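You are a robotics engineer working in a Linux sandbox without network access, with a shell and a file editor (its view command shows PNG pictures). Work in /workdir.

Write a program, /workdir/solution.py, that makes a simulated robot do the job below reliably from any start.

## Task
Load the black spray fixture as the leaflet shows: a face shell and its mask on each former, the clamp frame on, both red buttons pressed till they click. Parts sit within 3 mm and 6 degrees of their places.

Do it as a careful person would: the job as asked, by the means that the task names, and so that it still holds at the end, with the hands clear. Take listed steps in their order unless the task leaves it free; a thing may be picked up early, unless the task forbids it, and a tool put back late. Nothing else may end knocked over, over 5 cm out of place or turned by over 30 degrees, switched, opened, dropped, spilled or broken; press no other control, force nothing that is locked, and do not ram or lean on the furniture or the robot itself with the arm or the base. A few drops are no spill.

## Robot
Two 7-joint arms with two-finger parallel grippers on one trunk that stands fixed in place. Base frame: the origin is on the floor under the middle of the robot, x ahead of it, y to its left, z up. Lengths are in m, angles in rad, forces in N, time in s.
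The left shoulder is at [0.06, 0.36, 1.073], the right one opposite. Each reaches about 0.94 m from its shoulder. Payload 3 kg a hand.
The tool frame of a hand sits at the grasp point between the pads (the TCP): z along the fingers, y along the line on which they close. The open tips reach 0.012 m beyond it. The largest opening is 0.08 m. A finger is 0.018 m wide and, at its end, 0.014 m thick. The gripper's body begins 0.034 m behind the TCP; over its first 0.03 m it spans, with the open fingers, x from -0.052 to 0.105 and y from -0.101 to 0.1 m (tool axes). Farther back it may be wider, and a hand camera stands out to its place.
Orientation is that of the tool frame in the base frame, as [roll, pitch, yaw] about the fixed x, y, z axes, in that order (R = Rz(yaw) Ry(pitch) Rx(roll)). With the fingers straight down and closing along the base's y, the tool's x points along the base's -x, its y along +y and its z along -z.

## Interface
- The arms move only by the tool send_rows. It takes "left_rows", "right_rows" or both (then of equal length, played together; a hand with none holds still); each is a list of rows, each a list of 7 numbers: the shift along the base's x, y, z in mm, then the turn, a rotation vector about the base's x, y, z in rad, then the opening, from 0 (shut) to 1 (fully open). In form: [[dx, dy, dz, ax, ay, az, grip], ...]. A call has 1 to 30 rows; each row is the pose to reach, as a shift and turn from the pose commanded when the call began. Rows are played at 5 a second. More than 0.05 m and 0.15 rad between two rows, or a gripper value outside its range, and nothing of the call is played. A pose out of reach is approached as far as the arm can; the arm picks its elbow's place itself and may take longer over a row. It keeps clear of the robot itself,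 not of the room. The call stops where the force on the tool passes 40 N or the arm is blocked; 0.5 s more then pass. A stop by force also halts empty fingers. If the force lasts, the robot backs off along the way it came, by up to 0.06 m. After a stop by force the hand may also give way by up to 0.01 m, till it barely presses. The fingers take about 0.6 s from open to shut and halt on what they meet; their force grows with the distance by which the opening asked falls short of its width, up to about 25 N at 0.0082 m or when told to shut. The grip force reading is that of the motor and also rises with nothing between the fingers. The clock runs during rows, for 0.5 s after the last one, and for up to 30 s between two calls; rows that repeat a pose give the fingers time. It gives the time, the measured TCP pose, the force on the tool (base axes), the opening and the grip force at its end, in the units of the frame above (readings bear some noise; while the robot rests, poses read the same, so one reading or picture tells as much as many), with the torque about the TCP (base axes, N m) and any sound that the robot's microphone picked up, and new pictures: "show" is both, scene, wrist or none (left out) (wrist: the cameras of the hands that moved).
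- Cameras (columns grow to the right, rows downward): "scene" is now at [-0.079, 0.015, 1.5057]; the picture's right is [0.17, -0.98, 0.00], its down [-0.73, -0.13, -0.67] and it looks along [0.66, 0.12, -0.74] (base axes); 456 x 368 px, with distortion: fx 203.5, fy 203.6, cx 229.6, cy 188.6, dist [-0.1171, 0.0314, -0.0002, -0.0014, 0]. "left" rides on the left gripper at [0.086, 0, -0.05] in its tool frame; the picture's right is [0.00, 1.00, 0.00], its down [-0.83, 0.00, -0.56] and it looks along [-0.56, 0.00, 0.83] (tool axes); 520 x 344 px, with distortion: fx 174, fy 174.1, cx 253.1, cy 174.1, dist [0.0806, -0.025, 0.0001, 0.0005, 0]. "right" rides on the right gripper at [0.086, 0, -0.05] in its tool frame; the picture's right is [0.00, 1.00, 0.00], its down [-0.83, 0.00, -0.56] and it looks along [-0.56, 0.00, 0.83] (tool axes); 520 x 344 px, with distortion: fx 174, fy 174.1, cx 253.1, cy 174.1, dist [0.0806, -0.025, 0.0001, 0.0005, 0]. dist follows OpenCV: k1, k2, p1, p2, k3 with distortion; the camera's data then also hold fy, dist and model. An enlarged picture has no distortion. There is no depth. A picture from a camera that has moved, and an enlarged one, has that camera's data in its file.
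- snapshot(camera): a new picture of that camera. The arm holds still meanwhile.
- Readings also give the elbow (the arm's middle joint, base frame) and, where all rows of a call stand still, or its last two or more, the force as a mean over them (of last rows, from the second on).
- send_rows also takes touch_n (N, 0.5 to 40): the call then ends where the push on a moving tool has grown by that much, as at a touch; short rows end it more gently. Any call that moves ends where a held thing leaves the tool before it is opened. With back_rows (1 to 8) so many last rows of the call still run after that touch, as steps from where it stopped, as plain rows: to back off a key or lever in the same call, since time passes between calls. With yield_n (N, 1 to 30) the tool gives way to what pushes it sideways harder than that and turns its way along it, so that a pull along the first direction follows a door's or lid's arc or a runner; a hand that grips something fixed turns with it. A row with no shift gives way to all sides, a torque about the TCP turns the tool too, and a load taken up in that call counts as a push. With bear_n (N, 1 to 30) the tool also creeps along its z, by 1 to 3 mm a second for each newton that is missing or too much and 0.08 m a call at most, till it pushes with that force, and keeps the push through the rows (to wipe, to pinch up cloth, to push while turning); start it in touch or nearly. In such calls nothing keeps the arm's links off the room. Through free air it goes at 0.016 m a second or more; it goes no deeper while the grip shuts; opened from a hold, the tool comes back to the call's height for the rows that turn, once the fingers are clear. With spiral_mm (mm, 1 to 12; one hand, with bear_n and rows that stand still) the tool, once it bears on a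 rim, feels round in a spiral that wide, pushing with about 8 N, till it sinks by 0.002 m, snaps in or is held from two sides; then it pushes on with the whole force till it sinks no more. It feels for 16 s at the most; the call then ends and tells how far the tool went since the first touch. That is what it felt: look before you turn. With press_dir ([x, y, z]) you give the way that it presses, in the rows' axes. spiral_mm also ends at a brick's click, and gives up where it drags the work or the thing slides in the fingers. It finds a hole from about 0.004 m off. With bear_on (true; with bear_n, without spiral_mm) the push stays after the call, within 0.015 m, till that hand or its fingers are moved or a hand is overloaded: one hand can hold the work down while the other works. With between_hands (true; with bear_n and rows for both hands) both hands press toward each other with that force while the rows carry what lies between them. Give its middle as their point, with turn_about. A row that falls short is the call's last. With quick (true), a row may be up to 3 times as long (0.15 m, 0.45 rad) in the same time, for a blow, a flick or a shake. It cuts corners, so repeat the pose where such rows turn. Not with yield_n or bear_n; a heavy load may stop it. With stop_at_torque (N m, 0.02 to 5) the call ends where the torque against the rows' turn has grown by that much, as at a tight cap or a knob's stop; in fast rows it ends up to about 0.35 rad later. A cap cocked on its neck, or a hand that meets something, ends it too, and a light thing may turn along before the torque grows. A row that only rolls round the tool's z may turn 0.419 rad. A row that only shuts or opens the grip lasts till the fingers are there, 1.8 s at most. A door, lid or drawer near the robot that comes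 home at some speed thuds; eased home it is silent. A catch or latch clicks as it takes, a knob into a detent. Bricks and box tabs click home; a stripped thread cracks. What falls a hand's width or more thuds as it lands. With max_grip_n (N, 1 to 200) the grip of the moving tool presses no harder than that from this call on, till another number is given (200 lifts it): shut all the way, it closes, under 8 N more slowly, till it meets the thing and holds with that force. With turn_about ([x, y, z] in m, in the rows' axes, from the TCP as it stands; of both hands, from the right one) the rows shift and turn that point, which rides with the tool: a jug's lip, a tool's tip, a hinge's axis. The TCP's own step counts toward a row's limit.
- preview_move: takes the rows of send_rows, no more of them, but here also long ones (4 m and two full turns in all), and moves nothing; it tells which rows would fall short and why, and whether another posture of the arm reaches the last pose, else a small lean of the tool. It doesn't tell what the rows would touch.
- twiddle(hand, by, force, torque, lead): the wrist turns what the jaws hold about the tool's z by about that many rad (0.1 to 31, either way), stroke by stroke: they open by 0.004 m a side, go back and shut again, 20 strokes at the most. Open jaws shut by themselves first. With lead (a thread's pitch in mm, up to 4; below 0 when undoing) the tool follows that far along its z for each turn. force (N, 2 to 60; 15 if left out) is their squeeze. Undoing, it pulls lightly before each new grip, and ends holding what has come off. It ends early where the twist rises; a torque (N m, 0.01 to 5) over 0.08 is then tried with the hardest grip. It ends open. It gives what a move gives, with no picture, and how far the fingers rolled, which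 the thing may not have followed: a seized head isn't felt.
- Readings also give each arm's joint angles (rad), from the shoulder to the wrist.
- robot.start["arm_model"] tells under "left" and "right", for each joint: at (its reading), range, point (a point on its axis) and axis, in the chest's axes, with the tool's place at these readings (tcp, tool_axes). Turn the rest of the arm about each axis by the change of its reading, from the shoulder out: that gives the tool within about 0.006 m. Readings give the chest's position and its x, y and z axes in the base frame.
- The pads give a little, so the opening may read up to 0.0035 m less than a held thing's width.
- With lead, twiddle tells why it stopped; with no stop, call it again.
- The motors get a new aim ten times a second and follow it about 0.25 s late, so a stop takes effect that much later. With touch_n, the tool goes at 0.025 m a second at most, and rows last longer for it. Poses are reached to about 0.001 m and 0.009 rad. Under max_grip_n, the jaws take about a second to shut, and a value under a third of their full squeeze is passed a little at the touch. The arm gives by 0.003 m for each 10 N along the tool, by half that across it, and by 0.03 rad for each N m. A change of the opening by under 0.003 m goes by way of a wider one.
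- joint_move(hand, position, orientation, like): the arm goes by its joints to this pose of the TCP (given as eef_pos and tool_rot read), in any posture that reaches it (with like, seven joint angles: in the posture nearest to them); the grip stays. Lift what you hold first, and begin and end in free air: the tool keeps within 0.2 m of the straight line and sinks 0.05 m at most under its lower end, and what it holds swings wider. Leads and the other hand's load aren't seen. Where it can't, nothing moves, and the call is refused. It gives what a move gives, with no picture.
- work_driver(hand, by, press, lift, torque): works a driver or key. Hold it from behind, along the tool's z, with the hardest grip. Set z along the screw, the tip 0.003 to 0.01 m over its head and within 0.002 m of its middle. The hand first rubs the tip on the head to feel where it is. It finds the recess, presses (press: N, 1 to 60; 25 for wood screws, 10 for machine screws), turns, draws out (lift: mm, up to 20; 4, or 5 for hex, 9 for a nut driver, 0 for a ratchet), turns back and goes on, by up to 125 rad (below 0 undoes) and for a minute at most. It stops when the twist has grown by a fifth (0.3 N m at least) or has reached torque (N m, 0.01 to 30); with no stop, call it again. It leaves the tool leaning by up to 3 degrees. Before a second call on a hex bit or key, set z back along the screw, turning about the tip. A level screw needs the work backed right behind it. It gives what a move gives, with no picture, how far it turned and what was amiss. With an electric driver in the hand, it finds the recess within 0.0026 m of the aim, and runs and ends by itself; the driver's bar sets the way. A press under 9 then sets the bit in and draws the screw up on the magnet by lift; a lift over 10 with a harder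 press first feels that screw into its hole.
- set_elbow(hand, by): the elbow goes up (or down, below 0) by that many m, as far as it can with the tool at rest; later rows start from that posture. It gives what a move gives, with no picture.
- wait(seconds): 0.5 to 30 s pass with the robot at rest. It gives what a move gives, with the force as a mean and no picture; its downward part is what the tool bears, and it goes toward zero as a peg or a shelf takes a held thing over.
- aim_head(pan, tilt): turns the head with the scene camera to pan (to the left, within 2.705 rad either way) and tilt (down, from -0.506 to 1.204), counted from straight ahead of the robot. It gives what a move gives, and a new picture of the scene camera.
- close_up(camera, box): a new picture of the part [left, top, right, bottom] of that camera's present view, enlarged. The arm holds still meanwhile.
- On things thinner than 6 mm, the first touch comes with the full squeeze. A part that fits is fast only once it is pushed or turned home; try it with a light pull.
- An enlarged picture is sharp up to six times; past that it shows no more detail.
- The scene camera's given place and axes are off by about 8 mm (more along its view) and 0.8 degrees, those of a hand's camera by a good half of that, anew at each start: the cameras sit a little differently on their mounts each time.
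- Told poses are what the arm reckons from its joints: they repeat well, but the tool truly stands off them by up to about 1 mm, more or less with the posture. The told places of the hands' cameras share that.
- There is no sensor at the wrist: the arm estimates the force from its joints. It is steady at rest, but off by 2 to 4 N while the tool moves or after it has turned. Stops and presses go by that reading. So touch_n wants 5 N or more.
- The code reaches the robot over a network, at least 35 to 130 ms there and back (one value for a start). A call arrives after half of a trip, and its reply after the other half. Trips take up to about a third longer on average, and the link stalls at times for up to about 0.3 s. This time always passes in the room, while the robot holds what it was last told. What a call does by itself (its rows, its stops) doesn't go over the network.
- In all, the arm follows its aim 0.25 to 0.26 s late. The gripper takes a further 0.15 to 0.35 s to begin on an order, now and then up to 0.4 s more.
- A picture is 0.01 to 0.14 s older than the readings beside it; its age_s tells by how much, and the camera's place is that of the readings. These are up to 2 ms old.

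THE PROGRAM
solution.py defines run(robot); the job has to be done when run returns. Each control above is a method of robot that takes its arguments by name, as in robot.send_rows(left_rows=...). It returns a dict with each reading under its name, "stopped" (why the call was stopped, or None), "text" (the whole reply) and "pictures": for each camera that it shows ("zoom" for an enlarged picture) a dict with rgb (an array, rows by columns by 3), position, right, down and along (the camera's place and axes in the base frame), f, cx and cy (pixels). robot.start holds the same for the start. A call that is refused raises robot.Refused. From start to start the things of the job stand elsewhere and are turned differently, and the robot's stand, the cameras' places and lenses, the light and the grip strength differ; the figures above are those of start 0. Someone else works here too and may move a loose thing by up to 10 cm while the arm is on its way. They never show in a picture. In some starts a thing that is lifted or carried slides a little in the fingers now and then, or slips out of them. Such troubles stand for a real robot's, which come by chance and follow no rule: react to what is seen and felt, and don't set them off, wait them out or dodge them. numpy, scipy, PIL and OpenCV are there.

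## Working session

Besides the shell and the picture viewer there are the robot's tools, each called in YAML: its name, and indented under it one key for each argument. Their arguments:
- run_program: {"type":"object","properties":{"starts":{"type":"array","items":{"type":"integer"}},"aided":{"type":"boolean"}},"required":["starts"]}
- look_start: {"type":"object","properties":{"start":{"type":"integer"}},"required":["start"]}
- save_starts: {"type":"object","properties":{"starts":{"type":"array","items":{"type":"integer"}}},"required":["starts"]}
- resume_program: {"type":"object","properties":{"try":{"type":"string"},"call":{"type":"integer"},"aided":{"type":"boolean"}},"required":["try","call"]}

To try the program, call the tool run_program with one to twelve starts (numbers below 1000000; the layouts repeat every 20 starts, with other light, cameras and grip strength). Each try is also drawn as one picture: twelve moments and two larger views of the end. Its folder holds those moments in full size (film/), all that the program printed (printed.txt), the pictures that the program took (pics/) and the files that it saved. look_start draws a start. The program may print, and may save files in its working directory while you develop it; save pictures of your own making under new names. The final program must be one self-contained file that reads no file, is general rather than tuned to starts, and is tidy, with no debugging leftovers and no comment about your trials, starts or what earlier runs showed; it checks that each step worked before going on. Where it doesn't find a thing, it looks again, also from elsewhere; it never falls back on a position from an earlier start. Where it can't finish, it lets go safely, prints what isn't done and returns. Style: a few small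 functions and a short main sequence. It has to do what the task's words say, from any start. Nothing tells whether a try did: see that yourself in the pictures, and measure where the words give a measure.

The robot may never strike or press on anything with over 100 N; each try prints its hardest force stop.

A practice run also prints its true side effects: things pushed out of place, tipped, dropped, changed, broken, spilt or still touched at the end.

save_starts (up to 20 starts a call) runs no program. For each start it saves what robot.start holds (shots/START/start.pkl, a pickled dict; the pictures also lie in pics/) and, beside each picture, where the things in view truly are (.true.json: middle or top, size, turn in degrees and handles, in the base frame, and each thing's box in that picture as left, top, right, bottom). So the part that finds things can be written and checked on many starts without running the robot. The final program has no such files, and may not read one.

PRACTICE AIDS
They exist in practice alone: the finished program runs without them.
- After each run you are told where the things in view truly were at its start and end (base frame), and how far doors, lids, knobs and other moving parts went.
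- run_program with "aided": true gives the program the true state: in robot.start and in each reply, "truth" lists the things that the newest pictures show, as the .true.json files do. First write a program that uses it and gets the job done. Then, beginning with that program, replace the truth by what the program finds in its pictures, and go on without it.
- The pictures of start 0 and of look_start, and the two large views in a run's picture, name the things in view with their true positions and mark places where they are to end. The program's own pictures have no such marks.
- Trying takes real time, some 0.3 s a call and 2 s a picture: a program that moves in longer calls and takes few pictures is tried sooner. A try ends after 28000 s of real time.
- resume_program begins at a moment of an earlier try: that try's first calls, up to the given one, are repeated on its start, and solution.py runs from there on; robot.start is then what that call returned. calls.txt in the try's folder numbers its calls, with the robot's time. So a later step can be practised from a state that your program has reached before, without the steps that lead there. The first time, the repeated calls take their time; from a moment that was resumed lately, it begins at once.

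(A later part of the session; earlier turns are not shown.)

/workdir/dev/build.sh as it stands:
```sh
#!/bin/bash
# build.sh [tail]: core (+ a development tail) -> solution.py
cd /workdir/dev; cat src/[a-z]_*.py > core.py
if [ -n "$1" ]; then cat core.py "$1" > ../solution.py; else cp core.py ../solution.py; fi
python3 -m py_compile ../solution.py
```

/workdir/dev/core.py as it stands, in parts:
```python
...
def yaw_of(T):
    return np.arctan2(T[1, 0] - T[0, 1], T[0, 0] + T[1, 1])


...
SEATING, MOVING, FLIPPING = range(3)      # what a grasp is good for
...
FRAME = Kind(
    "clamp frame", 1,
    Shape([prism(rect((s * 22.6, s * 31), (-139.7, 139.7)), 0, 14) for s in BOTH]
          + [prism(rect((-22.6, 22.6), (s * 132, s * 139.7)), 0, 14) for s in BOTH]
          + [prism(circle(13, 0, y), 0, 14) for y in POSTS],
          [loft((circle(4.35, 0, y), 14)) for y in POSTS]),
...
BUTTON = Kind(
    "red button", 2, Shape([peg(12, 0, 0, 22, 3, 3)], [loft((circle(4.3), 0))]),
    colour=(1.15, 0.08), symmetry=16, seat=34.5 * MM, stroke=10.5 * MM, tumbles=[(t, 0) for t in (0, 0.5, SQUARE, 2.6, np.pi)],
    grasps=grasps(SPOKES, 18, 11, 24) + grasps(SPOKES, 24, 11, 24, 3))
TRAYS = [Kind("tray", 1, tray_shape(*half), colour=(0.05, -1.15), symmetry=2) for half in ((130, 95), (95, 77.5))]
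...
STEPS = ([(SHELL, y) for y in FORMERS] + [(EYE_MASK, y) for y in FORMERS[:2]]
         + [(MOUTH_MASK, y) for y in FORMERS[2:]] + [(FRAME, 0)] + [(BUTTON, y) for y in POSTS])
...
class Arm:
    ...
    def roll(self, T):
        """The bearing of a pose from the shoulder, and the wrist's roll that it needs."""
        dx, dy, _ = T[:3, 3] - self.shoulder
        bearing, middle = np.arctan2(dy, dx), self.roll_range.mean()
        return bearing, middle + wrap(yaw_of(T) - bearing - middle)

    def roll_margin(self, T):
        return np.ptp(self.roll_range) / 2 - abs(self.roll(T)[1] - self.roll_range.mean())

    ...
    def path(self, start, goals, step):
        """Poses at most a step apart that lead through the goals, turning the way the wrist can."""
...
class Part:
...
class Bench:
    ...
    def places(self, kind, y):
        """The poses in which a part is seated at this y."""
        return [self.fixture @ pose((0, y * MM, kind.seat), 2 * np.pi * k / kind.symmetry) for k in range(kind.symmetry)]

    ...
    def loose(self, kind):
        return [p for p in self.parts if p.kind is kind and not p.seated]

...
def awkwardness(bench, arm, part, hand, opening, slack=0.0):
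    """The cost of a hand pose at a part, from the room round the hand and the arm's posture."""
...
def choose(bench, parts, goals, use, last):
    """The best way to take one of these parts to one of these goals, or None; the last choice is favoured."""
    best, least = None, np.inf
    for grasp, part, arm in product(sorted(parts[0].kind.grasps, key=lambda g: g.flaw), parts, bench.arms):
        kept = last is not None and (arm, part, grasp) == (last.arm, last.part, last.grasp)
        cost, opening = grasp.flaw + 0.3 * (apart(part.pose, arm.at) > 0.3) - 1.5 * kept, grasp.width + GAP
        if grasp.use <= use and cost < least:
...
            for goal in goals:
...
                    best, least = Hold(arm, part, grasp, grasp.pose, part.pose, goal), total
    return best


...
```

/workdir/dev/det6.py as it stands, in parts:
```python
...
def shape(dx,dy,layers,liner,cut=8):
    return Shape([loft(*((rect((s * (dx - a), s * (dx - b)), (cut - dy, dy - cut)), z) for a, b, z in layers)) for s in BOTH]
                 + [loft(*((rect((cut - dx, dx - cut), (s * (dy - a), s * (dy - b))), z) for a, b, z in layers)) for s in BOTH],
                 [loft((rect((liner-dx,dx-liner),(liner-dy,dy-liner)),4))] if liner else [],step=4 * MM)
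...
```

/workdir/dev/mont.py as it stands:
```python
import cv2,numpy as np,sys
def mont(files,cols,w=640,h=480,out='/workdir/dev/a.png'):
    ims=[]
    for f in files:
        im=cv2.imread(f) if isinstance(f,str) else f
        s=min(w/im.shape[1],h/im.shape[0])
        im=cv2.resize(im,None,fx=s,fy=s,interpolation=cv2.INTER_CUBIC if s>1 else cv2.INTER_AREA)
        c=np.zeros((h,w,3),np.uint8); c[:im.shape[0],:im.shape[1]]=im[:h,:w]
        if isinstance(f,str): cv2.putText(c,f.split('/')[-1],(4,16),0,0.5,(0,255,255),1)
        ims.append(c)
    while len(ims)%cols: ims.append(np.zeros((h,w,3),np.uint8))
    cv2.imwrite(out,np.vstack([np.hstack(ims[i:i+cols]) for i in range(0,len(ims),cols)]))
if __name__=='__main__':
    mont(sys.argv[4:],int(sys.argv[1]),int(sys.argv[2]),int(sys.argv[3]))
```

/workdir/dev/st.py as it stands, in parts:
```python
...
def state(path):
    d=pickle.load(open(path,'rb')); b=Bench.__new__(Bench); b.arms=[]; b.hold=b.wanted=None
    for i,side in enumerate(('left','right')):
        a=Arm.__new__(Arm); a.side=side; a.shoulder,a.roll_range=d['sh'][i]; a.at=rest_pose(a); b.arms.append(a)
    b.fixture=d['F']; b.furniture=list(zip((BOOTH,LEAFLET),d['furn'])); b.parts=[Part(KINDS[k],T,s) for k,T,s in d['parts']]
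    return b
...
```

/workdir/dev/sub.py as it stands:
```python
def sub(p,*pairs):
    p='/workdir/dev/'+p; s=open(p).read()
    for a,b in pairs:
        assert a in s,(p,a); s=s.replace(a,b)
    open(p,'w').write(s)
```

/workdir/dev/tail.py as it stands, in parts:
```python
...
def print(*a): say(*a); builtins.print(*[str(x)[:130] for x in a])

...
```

```bash
cd /workdir/dev; export OMP_NUM_THREADS=1 OPENBLAS_NUM_THREADS=1; cp core.py core_old.py; python3 - <<'E'
from sub import sub
sub('src/f_handle.py',
('''                if cost < least and (total := cost + awkwardness(bench, arm, part, goal @ grasp.pose, opening)) < least:
''','''                total = cost + 25 * part.kind.shape.radius ** 2 * norm((goal - part.pose)[:3, :3])     # long parts sweep wide
                if total < least and (total := total + awkwardness(bench, arm, part, goal @ grasp.pose, opening)) < least:
'''))
E
./build.sh; sed -n '/^def choose/,/^    return best/p' core.py; cat > turn.py <<'E'
from st import *
import os
seen=set()
for run in sorted(glob.glob('/workdir/runs/0[34]*'))[::-1]:
    n=int(run.split('start')[1])%20
    if n in seen or not os.path.exists(run+'/state_1.pkl'): continue
    try: b=state(run+'/state_1.pkl')
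    except Exception: continue
    if not b.loose(FRAME): continue
    seen.add(n); b.parts=[p for p in b.parts if p.kind in (FRAME,BUTTON,*TRAYS)]+[Part(k,b.places(k,y)[0],True) for k,y in STEPS[:8]]
    h=choose(b,b.loose(FRAME),b.places(FRAME,0),SEATING,None); A,B=h.origin@h.hand,h.goal@h.hand
    print(n,h.arm.side,'flaw',h.grasp.flaw,'yaw %.0f -> %.0f'%tuple(np.degrees([yaw_of(A),yaw_of(B)])),'wrist turn %.0f'%np.degrees(sum(h.arm.roll(B))-sum(h.arm.roll(A))),'margins %.2f %.2f'%(h.arm.roll_margin(A),h.arm.roll_margin(B)))
E
python3 turn.py | sort -n
cat > ends.py <<'E'
import glob,cv2,sys
from mont import mont
ims=[]
for R in sorted(glob.glob('/workdir/runs/%s_*'%sys.argv[1])):
    im=cv2.imread(sorted(glob.glob(R+'/pics/*_zoom.png'))[-7]); cv2.putText(im,R[-3:],(8,40),0,1.4,(0,255,255),3); ims.append(im)
mont(ims,3,520,280)
E
python3 ends.py 045
```

```text
def choose(bench, parts, goals, use, last):
    """The best way to take one of these parts to one of these goals, or None; the last choice is favoured."""
    best, least = None, np.inf
    for grasp, part, arm in product(sorted(parts[0].kind.grasps, key=lambda g: g.flaw), parts, bench.arms):
        kept = last is not None and (arm, part, grasp) == (last.arm, last.part, last.grasp)
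        cost, opening = grasp.flaw + 0.3 * (apart(part.pose, arm.at) > 0.3) - 1.5 * kept, grasp.width + GAP
        if grasp.use <= use and cost < least:
            cost += awkwardness(bench, arm, part, part.pose @ grasp.pose, opening, slack=kept * MM)
            for goal in goals:
                total = cost + 25 * part.kind.shape.radius ** 2 * norm((goal - part.pose)[:3, :3])     # long parts sweep wide
                if total < least and (total := total + awkwardness(bench, arm, part, goal @ grasp.pose, opening)) < least:
                    best, least = Hold(arm, part, grasp, grasp.pose, part.pose, goal), total
    return best
0 left flaw 0.0 yaw -105 -> -90 wrist turn 15 margins 2.17 2.54
1 left flaw 1.0 yaw -97 -> -90 wrist turn 7 margins 2.35 2.55
2 left flaw 0.0 yaw -82 -> -90 wrist turn -8 margins 2.57 2.57
3 left flaw 1.0 yaw -94 -> -90 wrist turn 4 margins 2.42 2.55
4 left flaw 0.0 yaw -91 -> -90 wrist turn 1 margins 2.41 2.53
5 left flaw 0.0 yaw -91 -> -90 wrist turn 1 margins 2.42 2.53
6 left flaw 0.0 yaw -90 -> -90 wrist turn -0 margins 2.47 2.53
7 left flaw 0.0 yaw -81 -> -90 wrist turn -9 margins 2.63 2.53
8 left flaw 0.0 yaw -101 -> -90 wrist turn 10 margins 2.29 2.53
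9 left flaw 0.0 yaw -100 -> -90 wrist turn 10 margins 2.25 2.58
10 left flaw 0.0 yaw -94 -> -90 wrist turn 4 margins 2.50 2.61
11 left flaw 0.0 yaw -98 -> -90 wrist turn 8 margins 2.36 2.58
12 left flaw 0.0 yaw -85 -> -90 wrist turn -5 margins 2.49 2.54
13 left flaw 0.0 yaw -83 -> -90 wrist turn -6 margins 2.66 2.62
14 left flaw 0.0 yaw -98 -> -90 wrist turn 8 margins 2.30 2.62
15 left flaw 0.0 yaw -99 -> -90 wrist turn 9 margins 2.28 2.54
16 left flaw 0.0 yaw -88 -> -90 wrist turn -2 margins 2.56 2.62
17 left flaw 1.0 yaw -89 -> -90 wrist turn -1 margins 2.48 2.56
18 left flaw 1.0 yaw -89 -> -90 wrist turn -1 margins 2.44 2.60
19 left flaw 0.0 yaw -90 -> -90 wrist turn 0 margins 2.51 2.62
```

View /workdir/dev/a.png

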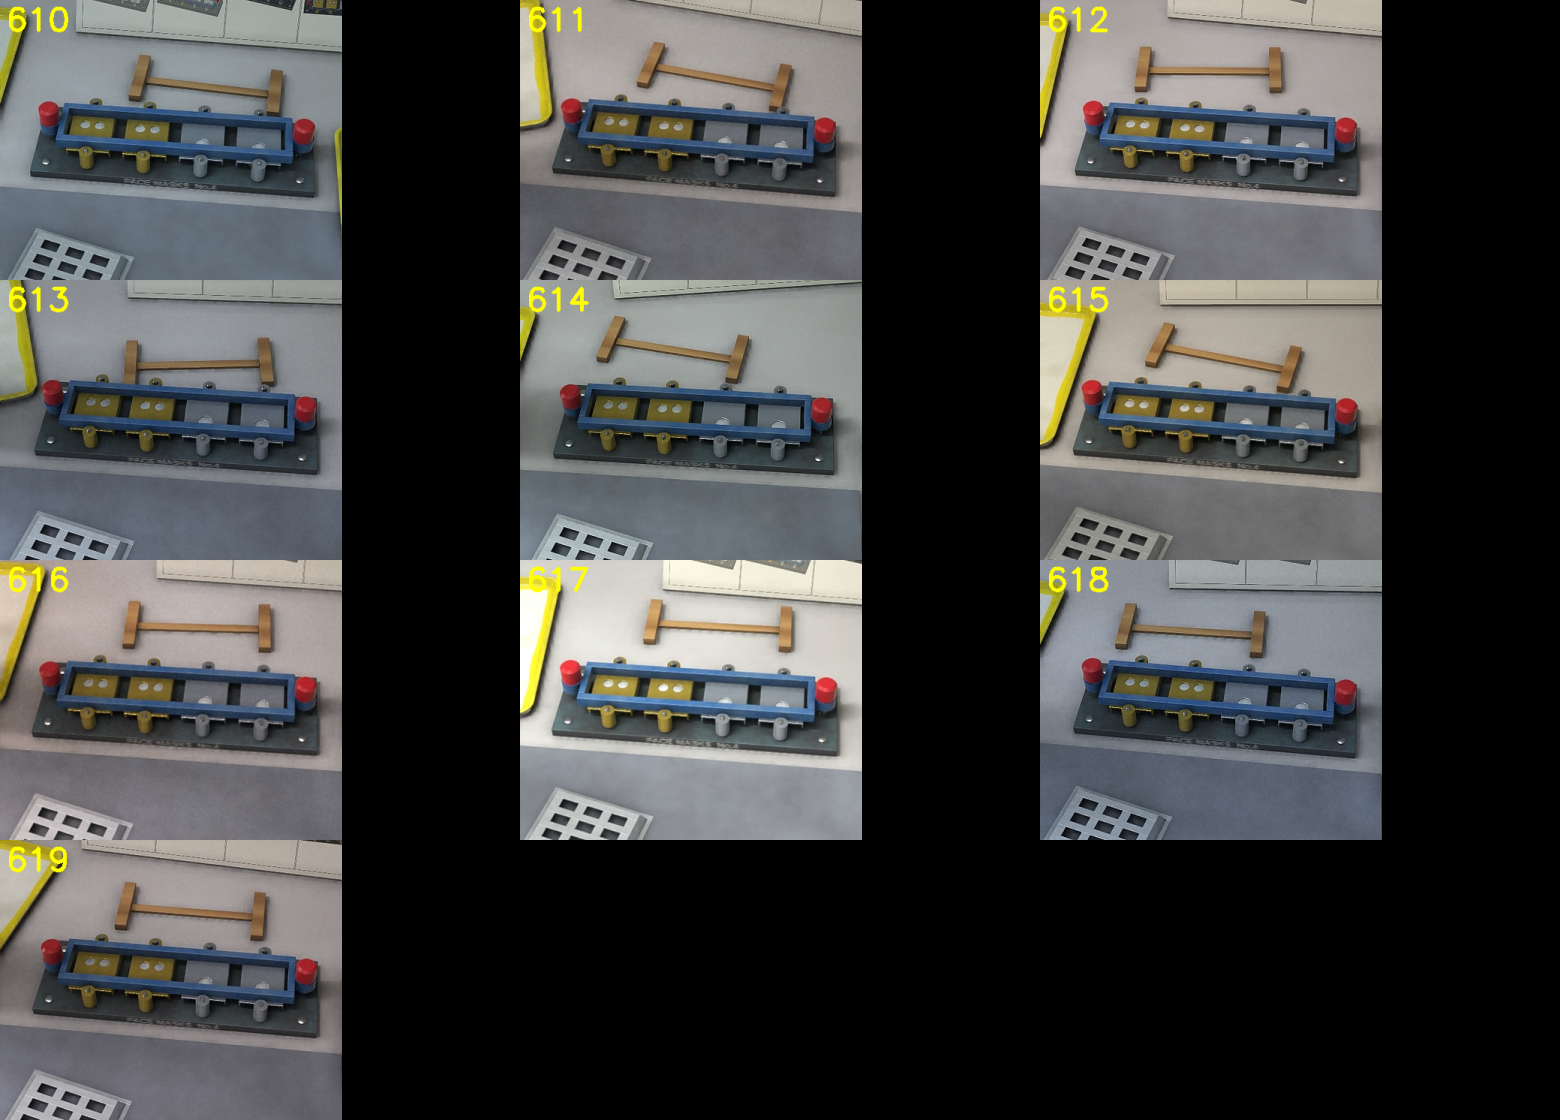

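```bash
cd /workdir/dev; python3 - <<'E'
from sub import sub
sub('src/f_handle.py',
('''                total = cost + 25 * part.kind.shape.radius ** 2 * norm((goal - part.pose)[:3, :3])     # long parts sweep wide
                if total < least and (total := total + awkwardness(bench, arm, part, goal @ grasp.pose, opening)) < least:
''','''                sweep = 25 * part.kind.shape.radius ** 2 * norm((goal - part.pose)[:3, :3])     # of turning a long part
                if cost < least and (total := cost + sweep + awkwardness(bench, arm, part, goal @ grasp.pose, opening)) < least:
'''))
E
./build.sh; rm -rf bak/src_047; cp -r src bak/src_047; cp ../solution.py bak/solution_047.py; diff bak/solution_045.py ../solution.py; OMP_NUM_THREADS=1 python3 turn.py | wc -l
```

```text
1044c1044,1045
<                 if cost < least and (total := cost + awkwardness(bench, arm, part, goal @ grasp.pose, opening)) < least:
---
>                 sweep = 25 * part.kind.shape.radius ** 2 * norm((goal - part.pose)[:3, :3])     # of turning a long part
>                 if cost < least and (total := cost + sweep + awkwardness(bench, arm, part, goal @ grasp.pose, opening)) < least:
20
```

run_program:
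  starts: [620,621,622,623,624,625,627,628,629,635]

```text
start 620: the program ran to its end; ended at 760 s after 451 calls; force stops 0; side effects: none; picture: runs/047_start620/film.png
truly, at the start (base frame, m): white face shell middle [0.49, -0.153, 0.762], turned -82.0 degrees; brass eye mask middle [0.687, 0.347, 0.765], turned -100.0 degrees; white face shell middle [0.486, -0.221, 0.762], turned -109.0 degrees; brass eye mask middle [0.822, 0.443, 0.765], turned -94.0 degrees; white face shell middle [0.572, -0.158, 0.762], turned -102.0 degrees; steel mouth mask middle [0.69, 0.497, 0.763], turned 110.0 degrees; white face shell middle [0.592, -0.225, 0.762], turned 1.0 degrees; steel mouth mask middle [0.819, 0.359, 0.765], turned -90.0 degrees; blue clamp frame middle [0.711, 0.114, 0.769], turned -105.0 degrees; red clamp button middle [0.759, -0.191, 0.761], turned 125.0 degrees; red clamp button middle [0.721, -0.098, 0.761], turned -111.0 degrees; tray of face shells middle [0.53, -0.19, 0.757], turned -94.0 degrees; wooden rest middle [0.711, 0.114, 0.756], turned -105.0 degrees; steel paint mask with 9 windows middle [0.4, 0.2, 0.76], turned -104.0 degrees; tray of face masks middle [0.761, 0.403, 0.757], turned -92.0 degrees; red stop button of the right fume booth middle [0.508, 0.598, 0.985], slid to -0.0 (shut 0.0, open 0.004)
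truly, at the end (base frame, m): white face shell middle [0.589, 0.134, 0.77], turned -90.0 degrees; brass eye mask middle [0.59, 0.202, 0.777], turned -90.0 degrees; white face shell middle [0.589, 0.202, 0.77], turned -91.0 degrees; brass eye mask middle [0.59, 0.134, 0.777], turned -90.0 degrees; white face shell middle [0.589, -0.002, 0.77], turned -90.0 degrees; steel mouth mask middle [0.59, -0.002, 0.777], turned -90.0 degrees; white face shell middle [0.589, 0.066, 0.77], turned -90.0 degrees; steel mouth mask middle [0.59, 0.066, 0.777], turned -90.0 degrees; blue clamp frame middle [0.59, 0.1, 0.788], turned -90.0 degrees; red clamp button middle [0.59, -0.052, 0.806], turned 124.0 degrees; red clamp button middle [0.59, 0.252, 0.808], turned -112.0 degrees; green start button of the right fume booth middle [0.508, 0.604, 0.898], slid to -0.0 (shut 0.0, open 0.004); steel paint mask with 15 windows middle [0.41, 0.45, 0.761], turned -84.0 degrees; fan speed knob of the right fume booth middle [0.505, 0.598, 0.82], turned to 0.0 degrees (shut 0.0, open 120.0); small red tray middle [0.368, 0.71, 0.764], turned -86.0 degrees
truly, parts that move: red stop button of the right fume booth slides from 0 (shut) to 4 (open) mm: -0 at the start, -0 to -0 on the way, -0 at the end; green start button of the right fume booth slides from 0 (shut) to 4 (open) mm: -0 at the start, -0 to -0 on the way, -0 at the end; fan speed knob of the right fume booth turns from 0 (shut) to 120 (open) degrees: 0 at the start, 0 to 0 on the way, 0 at the end
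Trouble: the left arm was stopped (stopped in row 8 (left hand): the held thing left the tool; the commanded pose is now the measured one)
The fixture is loaded.

start 621: the program ran to its end; ended at 605 s after 398 calls; force stops 0; side effects: none; picture: runs/047_start621/film.png
truly, at the start (base frame, m): white face shell middle [0.508, -0.144, 0.762], turned -80.0 degrees; brass eye mask middle [0.61, 0.399, 0.765], turned -90.0 degrees; white face shell middle [0.505, -0.212, 0.762], turned -107.0 degrees; brass eye mask middle [0.732, 0.478, 0.765], turned -95.0 degrees; white face shell middle [0.59, -0.147, 0.762], turned -100.0 degrees; steel mouth mask middle [0.614, 0.483, 0.765], turned -96.0 degrees; white face shell middle [0.587, -0.215, 0.762], turned -72.0 degrees; steel mouth mask middle [0.728, 0.394, 0.765], turned -91.0 degrees; blue clamp frame middle [0.723, 0.095, 0.769], turned -97.0 degrees; red clamp button middle [0.759, -0.238, 0.761], turned 69.0 degrees; red clamp button middle [0.696, -0.117, 0.761], turned 49.0 degrees; wooden rest middle [0.723, 0.095, 0.756], turned -97.0 degrees; steel paint mask with 9 windows middle [0.4, 0.2, 0.76], turned -104.0 degrees; tray of face shells middle [0.549, -0.18, 0.757], turned -92.0 degrees; masking leaflet middle [0.91, -0.013, 0.883], turned -89.0 degrees
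truly, at the end (base frame, m): white face shell middle [0.589, 0.066, 0.77], turned -90.0 degrees; brass eye mask middle [0.59, 0.202, 0.777], turned -90.0 degrees; white face shell middle [0.589, 0.202, 0.77], turned -91.0 degrees; brass eye mask middle [0.59, 0.134, 0.777], turned -90.0 degrees; white face shell middle [0.589, -0.002, 0.77], turned -89.0 degrees; steel mouth mask middle [0.59, -0.002, 0.777], turned -90.0 degrees; white face shell middle [0.589, 0.134, 0.77], turned -90.0 degrees; steel mouth mask middle [0.59, 0.066, 0.777], turned -90.0 degrees; blue clamp frame middle [0.59, 0.1, 0.788], turned -90.0 degrees; red clamp button middle [0.59, -0.052, 0.808], turned 71.0 degrees; red clamp button middle [0.59, 0.252, 0.806], turned 45.0 degrees; red stop button of the right fume booth middle [0.508, 0.598, 0.985], slid to -0.0 (shut 0.0, open 0.004); green start button of the right fume booth middle [0.508, 0.604, 0.898], slid to -0.0 (shut 0.0, open 0.004); fan speed knob of the right fume booth middle [0.505, 0.598, 0.82], turned to 0.0 degrees (shut 0.0, open 120.0); steel paint mask with 15 windows middle [0.41, 0.45, 0.761], turned -84.0 degrees; small red tray middle [0.368, 0.71, 0.764], turned -86.0 degrees
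truly, parts that move: red stop button of the right fume booth slides from 0 (shut) to 4 (open) mm: -0 at the start, -0 to -0 on the way, -0 at the end; green start button of the right fume booth slides from 0 (shut) to 4 (open) mm: -0 at the start, -0 to -0 on the way, -0 at the end; fan speed knob of the right fume booth turns from 0 (shut) to 120 (open) degrees: 0 at the start, 0 to 0 on the way, 0 at the end
The fixture is loaded.

start 622: the program ran to its end; ended at 574 s after 377 calls; force stops 0; side effects: none; picture: runs/047_start622/film.png
truly, at the start (base frame, m): white face shell middle [0.45, -0.156, 0.762], turned 39.0 degrees; brass eye mask middle [0.508, 0.35, 0.762], turned -159.0 degrees; white face shell middle [0.477, -0.228, 0.762], turned -95.0 degrees; brass eye mask middle [0.688, 0.475, 0.765], turned -87.0 degrees; white face shell middle [0.546, -0.147, 0.762], turned -88.0 degrees; steel mouth mask middle [0.57, 0.465, 0.765], turned -88.0 degrees; white face shell middle [0.558, -0.215, 0.762], turned -60.0 degrees; steel mouth mask middle [0.695, 0.391, 0.765], turned -83.0 degrees; blue clamp frame middle [0.679, 0.132, 0.769], turned -82.0 degrees; red clamp button middle [0.737, -0.068, 0.761], turned -44.0 degrees; red clamp button middle [0.759, -0.195, 0.761], turned 167.0 degrees; wooden rest middle [0.679, 0.132, 0.756], turned -82.0 degrees; tray of face shells middle [0.512, -0.188, 0.757], turned -80.0 degrees; steel paint mask with 9 windows middle [0.35, 0.2, 0.76], turned -104.0 degrees; masking leaflet middle [0.883, 0.066, 0.883], turned -90.0 degrees; tray of face masks middle [0.633, 0.428, 0.757], turned -85.0 degrees
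truly, at the end (base frame, m): white face shell middle [0.539, -0.002, 0.77], turned -90.0 degrees; brass eye mask middle [0.54, 0.134, 0.777], turned -90.0 degrees; white face shell middle [0.539, 0.202, 0.77], turned -91.0 degrees; brass eye mask middle [0.54, 0.202, 0.777], turned -90.0 degrees; white face shell middle [0.539, 0.066, 0.77], turned -90.0 degrees; steel mouth mask middle [0.54, -0.002, 0.777], turned -90.0 degrees; white face shell middle [0.539, 0.134, 0.77], turned -89.0 degrees; steel mouth mask middle [0.54, 0.066, 0.777], turned -90.0 degrees; blue clamp frame middle [0.54, 0.1, 0.788], turned -90.0 degrees; red clamp button middle [0.54, -0.052, 0.808], turned -44.0 degrees; red clamp button middle [0.54, 0.252, 0.806], turned 168.0 degrees; red stop button of the right fume booth middle [0.458, 0.598, 0.985], slid to -0.0 (shut 0.0, open 0.004); green start button of the right fume booth middle [0.458, 0.604, 0.898], slid to -0.0 (shut 0.0, open 0.004); fan speed knob of the right fume booth middle [0.455, 0.598, 0.82], turned to 0.0 degrees (shut 0.0, open 120.0); steel paint mask with 15 windows middle [0.36, 0.45, 0.761], turned -84.0 degrees; small red tray middle [0.318, 0.71, 0.764], turned -86.0 degrees
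truly, parts that move: red stop button of the right fume booth slides from 0 (shut) to 4 (open) mm: -0 at the start, -0 to -0 on the way, -0 at the end; green start button of the right fume booth slides from 0 (shut) to 4 (open) mm: -0 at the start, -0 to -0 on the way, -0 at the end; fan speed knob of the right fume booth turns from 0 (shut) to 120 (open) degrees: 0 at the start, 0 to 0 on the way, 0 at the end
The fixture is loaded.

start 623: the program ran to its end; ended at 668 s after 433 calls; force stops 0; side effects: none; picture: runs/047_start623/film.png
truly, at the start (base frame, m): white face shell middle [0.501, -0.147, 0.762], turned -15.0 degrees; brass eye mask middle [0.64, 0.377, 0.765], turned -74.0 degrees; white face shell middle [0.523, -0.219, 0.762], turned -108.0 degrees; brass eye mask middle [0.737, 0.484, 0.765], turned -79.0 degrees; white face shell middle [0.609, -0.156, 0.762], turned -101.0 degrees; steel mouth mask middle [0.622, 0.459, 0.765], turned -80.0 degrees; white face shell middle [0.605, -0.225, 0.762], turned -73.0 degrees; steel mouth mask middle [0.755, 0.402, 0.765], turned -75.0 degrees; blue clamp frame middle [0.727, 0.08, 0.769], turned -94.0 degrees; red clamp button middle [0.703, -0.226, 0.761], turned -143.0 degrees; red clamp button middle [0.754, -0.236, 0.761], turned 46.0 degrees; wooden rest middle [0.727, 0.08, 0.756], turned -94.0 degrees; steel paint mask with 9 windows middle [0.4, 0.2, 0.76], turned -104.0 degrees; tray of face shells middle [0.567, -0.188, 0.757], turned -93.0 degrees; tray of face masks middle [0.688, 0.43, 0.757], turned -77.0 degrees; masking leaflet middle [0.911, -0.051, 0.883], turned -85.0 degrees
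truly, at the end (base frame, m): white face shell middle [0.589, -0.002, 0.77], turned -91.0 degrees; brass eye mask middle [0.59, 0.202, 0.777], turned -90.0 degrees; white face shell middle [0.589, 0.134, 0.77], turned -91.0 degrees; brass eye mask middle [0.59, 0.134, 0.777], turned -90.0 degrees; white face shell middle [0.589, 0.066, 0.77], turned -91.0 degrees; steel mouth mask middle [0.59, -0.002, 0.777], turned -90.0 degrees; white face shell middle [0.589, 0.202, 0.77], turned -90.0 degrees; steel mouth mask middle [0.59, 0.066, 0.777], turned -90.0 degrees; blue clamp frame middle [0.59, 0.099, 0.788], turned -90.0 degrees; red clamp button middle [0.59, 0.252, 0.806], turned -144.0 degrees; red clamp button middle [0.59, -0.052, 0.808], turned 43.0 degrees; red stop button of the right fume booth middle [0.508, 0.598, 0.985], slid to -0.0 (shut 0.0, open 0.004); green start button of the right fume booth middle [0.508, 0.604, 0.898], slid to -0.0 (shut 0.0, open 0.004); steel paint mask with 15 windows middle [0.41, 0.45, 0.761], turned -84.0 degrees; fan speed knob of the right fume booth middle [0.505, 0.598, 0.82], turned to 0.0 degrees (shut 0.0, open 120.0); small red tray middle [0.368, 0.71, 0.764], turned -86.0 degrees
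truly, parts that move: red stop button of the right fume booth slides from 0 (shut) to 4 (open) mm: -0 at the start, -0 to -0 on the way, -0 at the end; green start button of the right fume booth slides from 0 (shut) to 4 (open) mm: -0 at the start, -0 to -0 on the way, -0 at the end; fan speed knob of the right fume booth turns from 0 (shut) to 120 (open) degrees: 0 at the start, 0 to 0 on the way, 0 at the end
Trouble: a face shell is not where it was
The fixture is loaded.

start 624: the program ran to its end; ended at 730 s after 455 calls; force stops 0; side effects: none; picture: runs/047_start624/film.png
truly, at the start (base frame, m): white face shell middle [0.509, -0.161, 0.762], turned -78.0 degrees; brass eye mask middle [0.613, 0.398, 0.765], turned -87.0 degrees; white face shell middle [0.509, -0.229, 0.762], turned -105.0 degrees; brass eye mask middle [0.732, 0.481, 0.765], turned -92.0 degrees; white face shell middle [0.591, -0.161, 0.762], turned -98.0 degrees; steel mouth mask middle [0.597, 0.515, 0.765], turned -86.0 degrees; white face shell middle [0.591, -0.229, 0.762], turned -70.0 degrees; steel mouth mask middle [0.747, 0.393, 0.765], turned -88.0 degrees; blue clamp frame middle [0.697, 0.125, 0.769], turned -91.0 degrees; red clamp button middle [0.696, -0.231, 0.761], turned 137.0 degrees; red clamp button middle [0.692, -0.077, 0.761], turned -128.0 degrees; wooden rest middle [0.697, 0.125, 0.756], turned -91.0 degrees; tray of face shells middle [0.551, -0.195, 0.757], turned -90.0 degrees; masking leaflet middle [0.91, -0.039, 0.883], turned -97.0 degrees; steel paint mask with 9 windows middle [0.4, 0.2, 0.76], turned -104.0 degrees
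truly, at the end (base frame, m): white face shell middle [0.589, 0.134, 0.77], turned -90.0 degrees; brass eye mask middle [0.59, 0.202, 0.777], turned -90.0 degrees; white face shell middle [0.589, 0.066, 0.77], turned -91.0 degrees; brass eye mask middle [0.59, 0.134, 0.777], turned -90.0 degrees; white face shell middle [0.589, -0.002, 0.77], turned -90.0 degrees; steel mouth mask middle [0.59, -0.002, 0.777], turned -90.0 degrees; white face shell middle [0.589, 0.202, 0.77], turned -90.0 degrees; steel mouth mask middle [0.59, 0.066, 0.777], turned -90.0 degrees; blue clamp frame middle [0.59, 0.1, 0.788], turned -90.0 degrees; red clamp button middle [0.59, -0.052, 0.806], turned 134.0 degrees; red clamp button middle [0.59, 0.252, 0.808], turned -128.0 degrees; red stop button of the right fume booth middle [0.508, 0.598, 0.985], slid to -0.0 (shut 0.0, open 0.004); green start button of the right fume booth middle [0.508, 0.604, 0.898], slid to -0.0 (shut 0.0, open 0.004); fan speed knob of the right fume booth middle [0.505, 0.598, 0.82], turned to 0.0 degrees (shut 0.0, open 120.0); steel paint mask with 15 windows middle [0.41, 0.45, 0.761], turned -84.0 degrees; small red tray middle [0.368, 0.71, 0.764], turned -86.0 degrees
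truly, parts that move: red stop button of the right fume booth slides from 0 (shut) to 4 (open) mm: -0 at the start, -0 to -0 on the way, -0 at the end; green start button of the right fume booth slides from 0 (shut) to 4 (open) mm: -0 at the start, -0 to -0 on the way, -0 at the end; fan speed knob of the right fume booth turns from 0 (shut) to 120 (open) degrees: 0 at the start, 0 to 0 on the way, 0 at the end
Trouble: the left arm was stopped (stopped in row 11 (left hand): the held thing left the tool; the commanded pose is now the measured one)
Trouble: a face shell is not where it was
The fixture is loaded.

start 625: the program ran to its end; ended at 618 s after 399 calls; force stops 0; side effects: none; picture: runs/047_start625/film.png
truly, at the start (base frame, m): white face shell middle [0.469, -0.164, 0.762], turned -68.0 degrees; brass eye mask middle [0.661, 0.367, 0.765], turned -91.0 degrees; white face shell middle [0.481, -0.23, 0.762], turned -95.0 degrees; brass eye mask middle [0.785, 0.442, 0.765], turned -96.0 degrees; white face shell middle [0.55, -0.149, 0.762], turned -88.0 degrees; steel mouth mask middle [0.667, 0.451, 0.765], turned -97.0 degrees; white face shell middle [0.562, -0.216, 0.762], turned -60.0 degrees; steel mouth mask middle [0.779, 0.359, 0.765], turned -92.0 degrees; blue clamp frame middle [0.724, 0.113, 0.769], turned -91.0 degrees; red clamp button middle [0.708, -0.145, 0.761], turned -96.0 degrees; red clamp button middle [0.705, -0.226, 0.761], turned 179.0 degrees; tray of face shells middle [0.516, -0.19, 0.757], turned -80.0 degrees; steel paint mask with 9 windows middle [0.4, 0.2, 0.76], turned -104.0 degrees; wooden rest middle [0.724, 0.113, 0.756], turned -91.0 degrees
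truly, at the end (base frame, m): white face shell middle [0.589, 0.134, 0.77], turned -90.0 degrees; brass eye mask middle [0.59, 0.202, 0.777], turned -90.0 degrees; white face shell middle [0.589, 0.066, 0.77], turned -91.0 degrees; brass eye mask middle [0.59, 0.134, 0.777], turned -90.0 degrees; white face shell middle [0.589, -0.002, 0.77], turned -90.0 degrees; steel mouth mask middle [0.59, -0.002, 0.777], turned -90.0 degrees; white face shell middle [0.589, 0.202, 0.77], turned -90.0 degrees; steel mouth mask middle [0.59, 0.066, 0.777], turned -90.0 degrees; blue clamp frame middle [0.59, 0.1, 0.788], turned -90.0 degrees; red clamp button middle [0.59, -0.052, 0.806], turned -95.0 degrees; red clamp button middle [0.59, 0.252, 0.806], turned 180.0 degrees; red stop button of the right fume booth middle [0.508, 0.598, 0.985], slid to -0.0 (shut 0.0, open 0.004); green start button of the right fume booth middle [0.508, 0.604, 0.898], slid to -0.0 (shut 0.0, open 0.004); fan speed knob of the right fume booth middle [0.505, 0.598, 0.82], turned to 0.0 degrees (shut 0.0, open 120.0); steel paint mask with 15 windows middle [0.41, 0.45, 0.761], turned -84.0 degrees; small red tray middle [0.368, 0.71, 0.764], turned -86.0 degrees
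truly, parts that move: red stop button of the right fume booth slides from 0 (shut) to 4 (open) mm: -0 at the start, -0 to -0 on the way, -0 at the end; green start button of the right fume booth slides from 0 (shut) to 4 (open) mm: -0 at the start, -0 to -0 on the way, -0 at the end; fan speed knob of the right fume booth turns from 0 (shut) to 120 (open) degrees: 0 at the start, 0 to 0 on the way, 0 at the end
The fixture is loaded.

start 627: the program ran to its end; ended at 603 s after 393 calls; force stops 0; side effects: none; picture: runs/047_start627/film.png
truly, at the start (base frame, m): white face shell middle [0.496, -0.133, 0.762], turned -122.0 degrees; brass eye mask middle [0.643, 0.36, 0.765], turned -73.0 degrees; white face shell middle [0.508, -0.214, 0.762], turned -105.0 degrees; brass eye mask middle [0.737, 0.47, 0.765], turned -78.0 degrees; white face shell middle [0.59, -0.146, 0.762], turned -98.0 degrees; steel mouth mask middle [0.622, 0.442, 0.765], turned -79.0 degrees; white face shell middle [0.59, -0.214, 0.762], turned -70.0 degrees; steel mouth mask middle [0.757, 0.388, 0.765], turned -74.0 degrees; blue clamp frame middle [0.715, 0.083, 0.769], turned -81.0 degrees; red clamp button middle [0.823, -0.263, 0.761], turned -130.0 degrees; red clamp button middle [0.695, -0.186, 0.761], turned 31.0 degrees; steel paint mask with 9 windows middle [0.4, 0.2, 0.76], turned -104.0 degrees; tray of face shells middle [0.55, -0.18, 0.757], turned -90.0 degrees; wooden rest middle [0.715, 0.083, 0.756], turned -81.0 degrees
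truly, at the end (base frame, m): white face shell middle [0.589, -0.002, 0.77], turned -90.0 degrees; brass eye mask middle [0.59, 0.202, 0.777], turned -90.0 degrees; white face shell middle [0.589, 0.201, 0.77], turned -90.0 degrees; brass eye mask middle [0.59, 0.134, 0.777], turned -90.0 degrees; white face shell middle [0.59, 0.066, 0.77], turned -90.0 degrees; steel mouth mask middle [0.59, 0.066, 0.777], turned -90.0 degrees; white face shell middle [0.59, 0.134, 0.77], turned -90.0 degrees; steel mouth mask middle [0.59, -0.002, 0.777], turned -90.0 degrees; blue clamp frame middle [0.59, 0.1, 0.788], turned -90.0 degrees; red clamp button middle [0.59, -0.052, 0.806], turned -153.0 degrees; red clamp button middle [0.59, 0.252, 0.806], turned 29.0 degrees; green start button of the right fume booth middle [0.508, 0.604, 0.898], slid to -0.0 (shut 0.0, open 0.004); steel paint mask with 15 windows middle [0.41, 0.45, 0.761], turned -84.0 degrees; fan speed knob of the right fume booth middle [0.505, 0.598, 0.82], turned to 0.0 degrees (shut 0.0, open 120.0); small red tray middle [0.368, 0.71, 0.764], turned -86.0 degrees
truly, parts that move: red stop button of the right fume booth slides from 0 (shut) to 4 (open) mm: -0 at the start, -0 to -0 on the way, -0 at the end; green start button of the right fume booth slides from 0 (shut) to 4 (open) mm: -0 at the start, -0 to -0 on the way, -0 at the end; fan speed knob of the right fume booth turns from 0 (shut) to 120 (open) degrees: 0 at the start, 0 to 0 on the way, 0 at the end
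The fixture is loaded.

start 628: the program ran to its end; ended at 581 s after 393 calls; force stops 0; side effects: none; picture: runs/047_start628/film.png
truly, at the start (base frame, m): white face shell middle [0.535, -0.157, 0.762], turned -82.0 degrees; brass eye mask middle [0.688, 0.364, 0.765], turned -75.0 degrees; white face shell middle [0.53, -0.224, 0.762], turned -109.0 degrees; brass eye mask middle [0.785, 0.472, 0.765], turned -80.0 degrees; white face shell middle [0.617, -0.163, 0.762], turned -102.0 degrees; steel mouth mask middle [0.641, 0.494, 0.763], turned -95.0 degrees; white face shell middle [0.612, -0.231, 0.762], turned -74.0 degrees; steel mouth mask middle [0.803, 0.39, 0.765], turned -76.0 degrees; blue clamp frame middle [0.726, 0.079, 0.769], turned -100.0 degrees; red clamp button middle [0.726, -0.252, 0.761], turned -138.0 degrees; red clamp button middle [0.405, -0.195, 0.761], turned -41.0 degrees; wooden rest middle [0.726, 0.079, 0.756], turned -100.0 degrees; tray of face shells middle [0.575, -0.194, 0.757], turned -94.0 degrees; steel paint mask with 9 windows middle [0.4, 0.2, 0.76], turned -104.0 degrees; masking leaflet middle [0.914, 0.036, 0.883], turned -91.0 degrees; tray of face masks middle [0.737, 0.418, 0.757], turned -78.0 degrees
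truly, at the end (base frame, m): white face shell middle [0.589, 0.134, 0.77], turned -90.0 degrees; brass eye mask middle [0.59, 0.202, 0.777], turned -90.0 degrees; white face shell middle [0.589, 0.066, 0.77], turned -90.0 degrees; brass eye mask middle [0.59, 0.134, 0.777], turned -90.0 degrees; white face shell middle [0.589, -0.002, 0.77], turned -89.0 degrees; steel mouth mask middle [0.59, -0.002, 0.777], turned -90.0 degrees; white face shell middle [0.59, 0.202, 0.77], turned -90.0 degrees; steel mouth mask middle [0.59, 0.066, 0.777], turned -90.0 degrees; blue clamp frame middle [0.59, 0.1, 0.788], turned -90.0 degrees; red clamp button middle [0.59, -0.052, 0.808], turned -141.0 degrees; red clamp button middle [0.59, 0.252, 0.808], turned -44.0 degrees; red stop button of the right fume booth middle [0.508, 0.598, 0.985], slid to -0.0 (shut 0.0, open 0.004); green start button of the right fume booth middle [0.508, 0.604, 0.898], slid to -0.0 (shut 0.0, open 0.004); steel paint mask with 15 windows middle [0.41, 0.45, 0.761], turned -84.0 degrees; fan speed knob of the right fume booth middle [0.505, 0.598, 0.82], turned to 0.0 degrees (shut 0.0, open 120.0); small red tray middle [0.368, 0.71, 0.764], turned -86.0 degrees
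truly, parts that move: red stop button of the right fume booth slides from 0 (shut) to 4 (open) mm: -0 at the start, -0 to -0 on the way, -0 at the end; green start button of the right fume booth slides from 0 (shut) to 4 (open) mm: -0 at the start, -0 to -0 on the way, -0 at the end; fan speed knob of the right fume booth turns from 0 (shut) to 120 (open) degrees: 0 at the start, 0 to 0 on the way, 0 at the end
The fixture is loaded.

start 629: the program ran to its end; ended at 612 s after 406 calls; force stops 0; side effects: none; picture: runs/047_start629/film.png
truly, at the start (base frame, m): white face shell middle [0.481, -0.157, 0.762], turned 0.0 degrees; brass eye mask middle [0.575, 0.4, 0.765], turned -93.0 degrees; white face shell middle [0.471, -0.226, 0.762], turned -102.0 degrees; brass eye mask middle [0.702, 0.471, 0.765], turned -98.0 degrees; white face shell middle [0.549, -0.154, 0.762], turned -95.0 degrees; steel mouth mask middle [0.584, 0.484, 0.765], turned -99.0 degrees; white face shell middle [0.553, -0.222, 0.762], turned -67.0 degrees; steel mouth mask middle [0.693, 0.388, 0.765], turned -94.0 degrees; blue clamp frame middle [0.665, 0.144, 0.769], turned -100.0 degrees; red clamp button middle [0.644, -0.128, 0.761], turned 11.0 degrees; red clamp button middle [0.367, -0.233, 0.761], turned 47.0 degrees; wooden rest middle [0.665, 0.144, 0.756], turned -100.0 degrees; tray of face shells middle [0.511, -0.19, 0.757], turned -87.0 degrees; masking leaflet middle [0.895, 0.072, 0.883], turned -99.0 degrees; steel paint mask with 9 windows middle [0.35, 0.2, 0.76], turned -104.0 degrees; tray of face masks middle [0.638, 0.436, 0.757], turned -96.0 degrees
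truly, at the end (base frame, m): white face shell middle [0.539, 0.202, 0.77], turned -90.0 degrees; brass eye mask middle [0.54, 0.202, 0.777], turned -90.0 degrees; white face shell middle [0.539, 0.066, 0.77], turned -90.0 degrees; brass eye mask middle [0.54, 0.134, 0.777], turned -90.0 degrees; white face shell middle [0.539, -0.002, 0.77], turned -90.0 degrees; steel mouth mask middle [0.54, -0.002, 0.777], turned -90.0 degrees; white face shell middle [0.539, 0.134, 0.77], turned -90.0 degrees; steel mouth mask middle [0.54, 0.066, 0.777], turned -90.0 degrees; blue clamp frame middle [0.54, 0.1, 0.788], turned -90.0 degrees; red clamp button middle [0.54, -0.052, 0.808], turned 13.0 degrees; red clamp button middle [0.54, 0.252, 0.808], turned 50.0 degrees; red stop button of the right fume booth middle [0.458, 0.598, 0.985], slid to -0.0 (shut 0.0, open 0.004); green start button of the right fume booth middle [0.458, 0.604, 0.898], slid to -0.0 (shut 0.0, open 0.004); fan speed knob of the right fume booth middle [0.455, 0.598, 0.82], turned to 0.0 degrees (shut 0.0, open 120.0); steel paint mask with 15 windows middle [0.36, 0.45, 0.761], turned -84.0 degrees; small red tray middle [0.318, 0.71, 0.764], turned -86.0 degrees
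truly, parts that move: red stop button of the right fume booth slides from 0 (shut) to 4 (open) mm: -0 at the start, -0 to -0 on the way, -0 at the end; green start button of the right fume booth slides from 0 (shut) to 4 (open) mm: -0 at the start, -0 to -0 on the way, -0 at the end; fan speed knob of the right fume booth turns from 0 (shut) to 120 (open) degrees: 0 at the start, 0 to 0 on the way, 0 at the end
Trouble: a face shell is not where it was
The fixture is loaded.

start 635: the program ran to its end; ended at 613 s after 393 calls; force stops 0; side effects: none; picture: runs/047_start635/film.png
truly, at the start (base frame, m): white face shell middle [0.516, -0.156, 0.762], turned -71.0 degrees; brass eye mask middle [0.608, 0.349, 0.765], turned -87.0 degrees; white face shell middle [0.524, -0.223, 0.762], turned -98.0 degrees; brass eye mask middle [0.726, 0.433, 0.765], turned -92.0 degrees; white face shell middle [0.597, -0.146, 0.762], turned -91.0 degrees; steel mouth mask middle [0.608, 0.433, 0.765], turned -93.0 degrees; white face shell middle [0.605, -0.214, 0.762], turned -63.0 degrees; steel mouth mask middle [0.726, 0.349, 0.765], turned -88.0 degrees; blue clamp frame middle [0.72, 0.109, 0.769], turned -99.0 degrees; red clamp button middle [0.752, -0.116, 0.761], turned 112.0 degrees; red clamp button middle [0.757, -0.181, 0.761], turned -124.0 degrees; tray of face shells middle [0.561, -0.185, 0.757], turned -83.0 degrees; wooden rest middle [0.72, 0.109, 0.756], turned -99.0 degrees; masking leaflet middle [0.938, 0.015, 0.883], turned -84.0 degrees; steel paint mask with 9 windows middle [0.4, 0.2, 0.76], turned -104.0 degrees; tray of face masks middle [0.667, 0.391, 0.757], turned -90.0 degrees
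truly, at the end (base frame, m): white face shell middle [0.589, 0.134, 0.77], turned -90.0 degrees; brass eye mask middle [0.59, 0.202, 0.777], turned -90.0 degrees; white face shell middle [0.589, 0.066, 0.77], turned -90.0 degrees; brass eye mask middle [0.59, 0.134, 0.777], turned -90.0 degrees; white face shell middle [0.589, -0.002, 0.77], turned -90.0 degrees; steel mouth mask middle [0.59, 0.066, 0.777], turned -90.0 degrees; white face shell middle [0.589, 0.202, 0.77], turned -91.0 degrees; steel mouth mask middle [0.59, -0.002, 0.777], turned -90.0 degrees; blue clamp frame middle [0.59, 0.1, 0.788], turned -90.0 degrees; red clamp button middle [0.59, -0.052, 0.806], turned 111.0 degrees; red clamp button middle [0.59, 0.252, 0.806], turned -134.0 degrees; red stop button of the right fume booth middle [0.508, 0.598, 0.985], slid to -0.0 (shut 0.0, open 0.004); green start button of the right fume booth middle [0.508, 0.604, 0.898], slid to -0.0 (shut 0.0, open 0.004); fan speed knob of the right fume booth middle [0.505, 0.598, 0.82], turned to 0.0 degrees (shut 0.0, open 120.0); steel paint mask with 15 windows middle [0.41, 0.45, 0.761], turned -84.0 degrees; small red tray middle [0.368, 0.71, 0.764], turned -86.0 degrees
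truly, parts that move: red stop button of the right fume booth slides from 0 (shut) to 4 (open) mm: -0 at the start, -0 to -0 on the way, -0 at the end; green start button of the right fume booth slides from 0 (shut) to 4 (open) mm: -0 at the start, -0 to -0 on the way, -0 at the end; fan speed knob of the right fume booth turns from 0 (shut) to 120 (open) degrees: 0 at the start, 0 to 0 on the way, 0 at the end
The fixture is loaded.
```

```bash
cmp /workdir/solution.py /workdir/dev/bak/solution_047.py && echo same; cd /workdir/dev && python3 ends.py 047; ls -la a.png; wc -l /workdir/solution.py
```

```text
same
-rw-r--r-- 1 agent agent 1407995 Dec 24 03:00 a.png
1344 /workdir/solution.py
```

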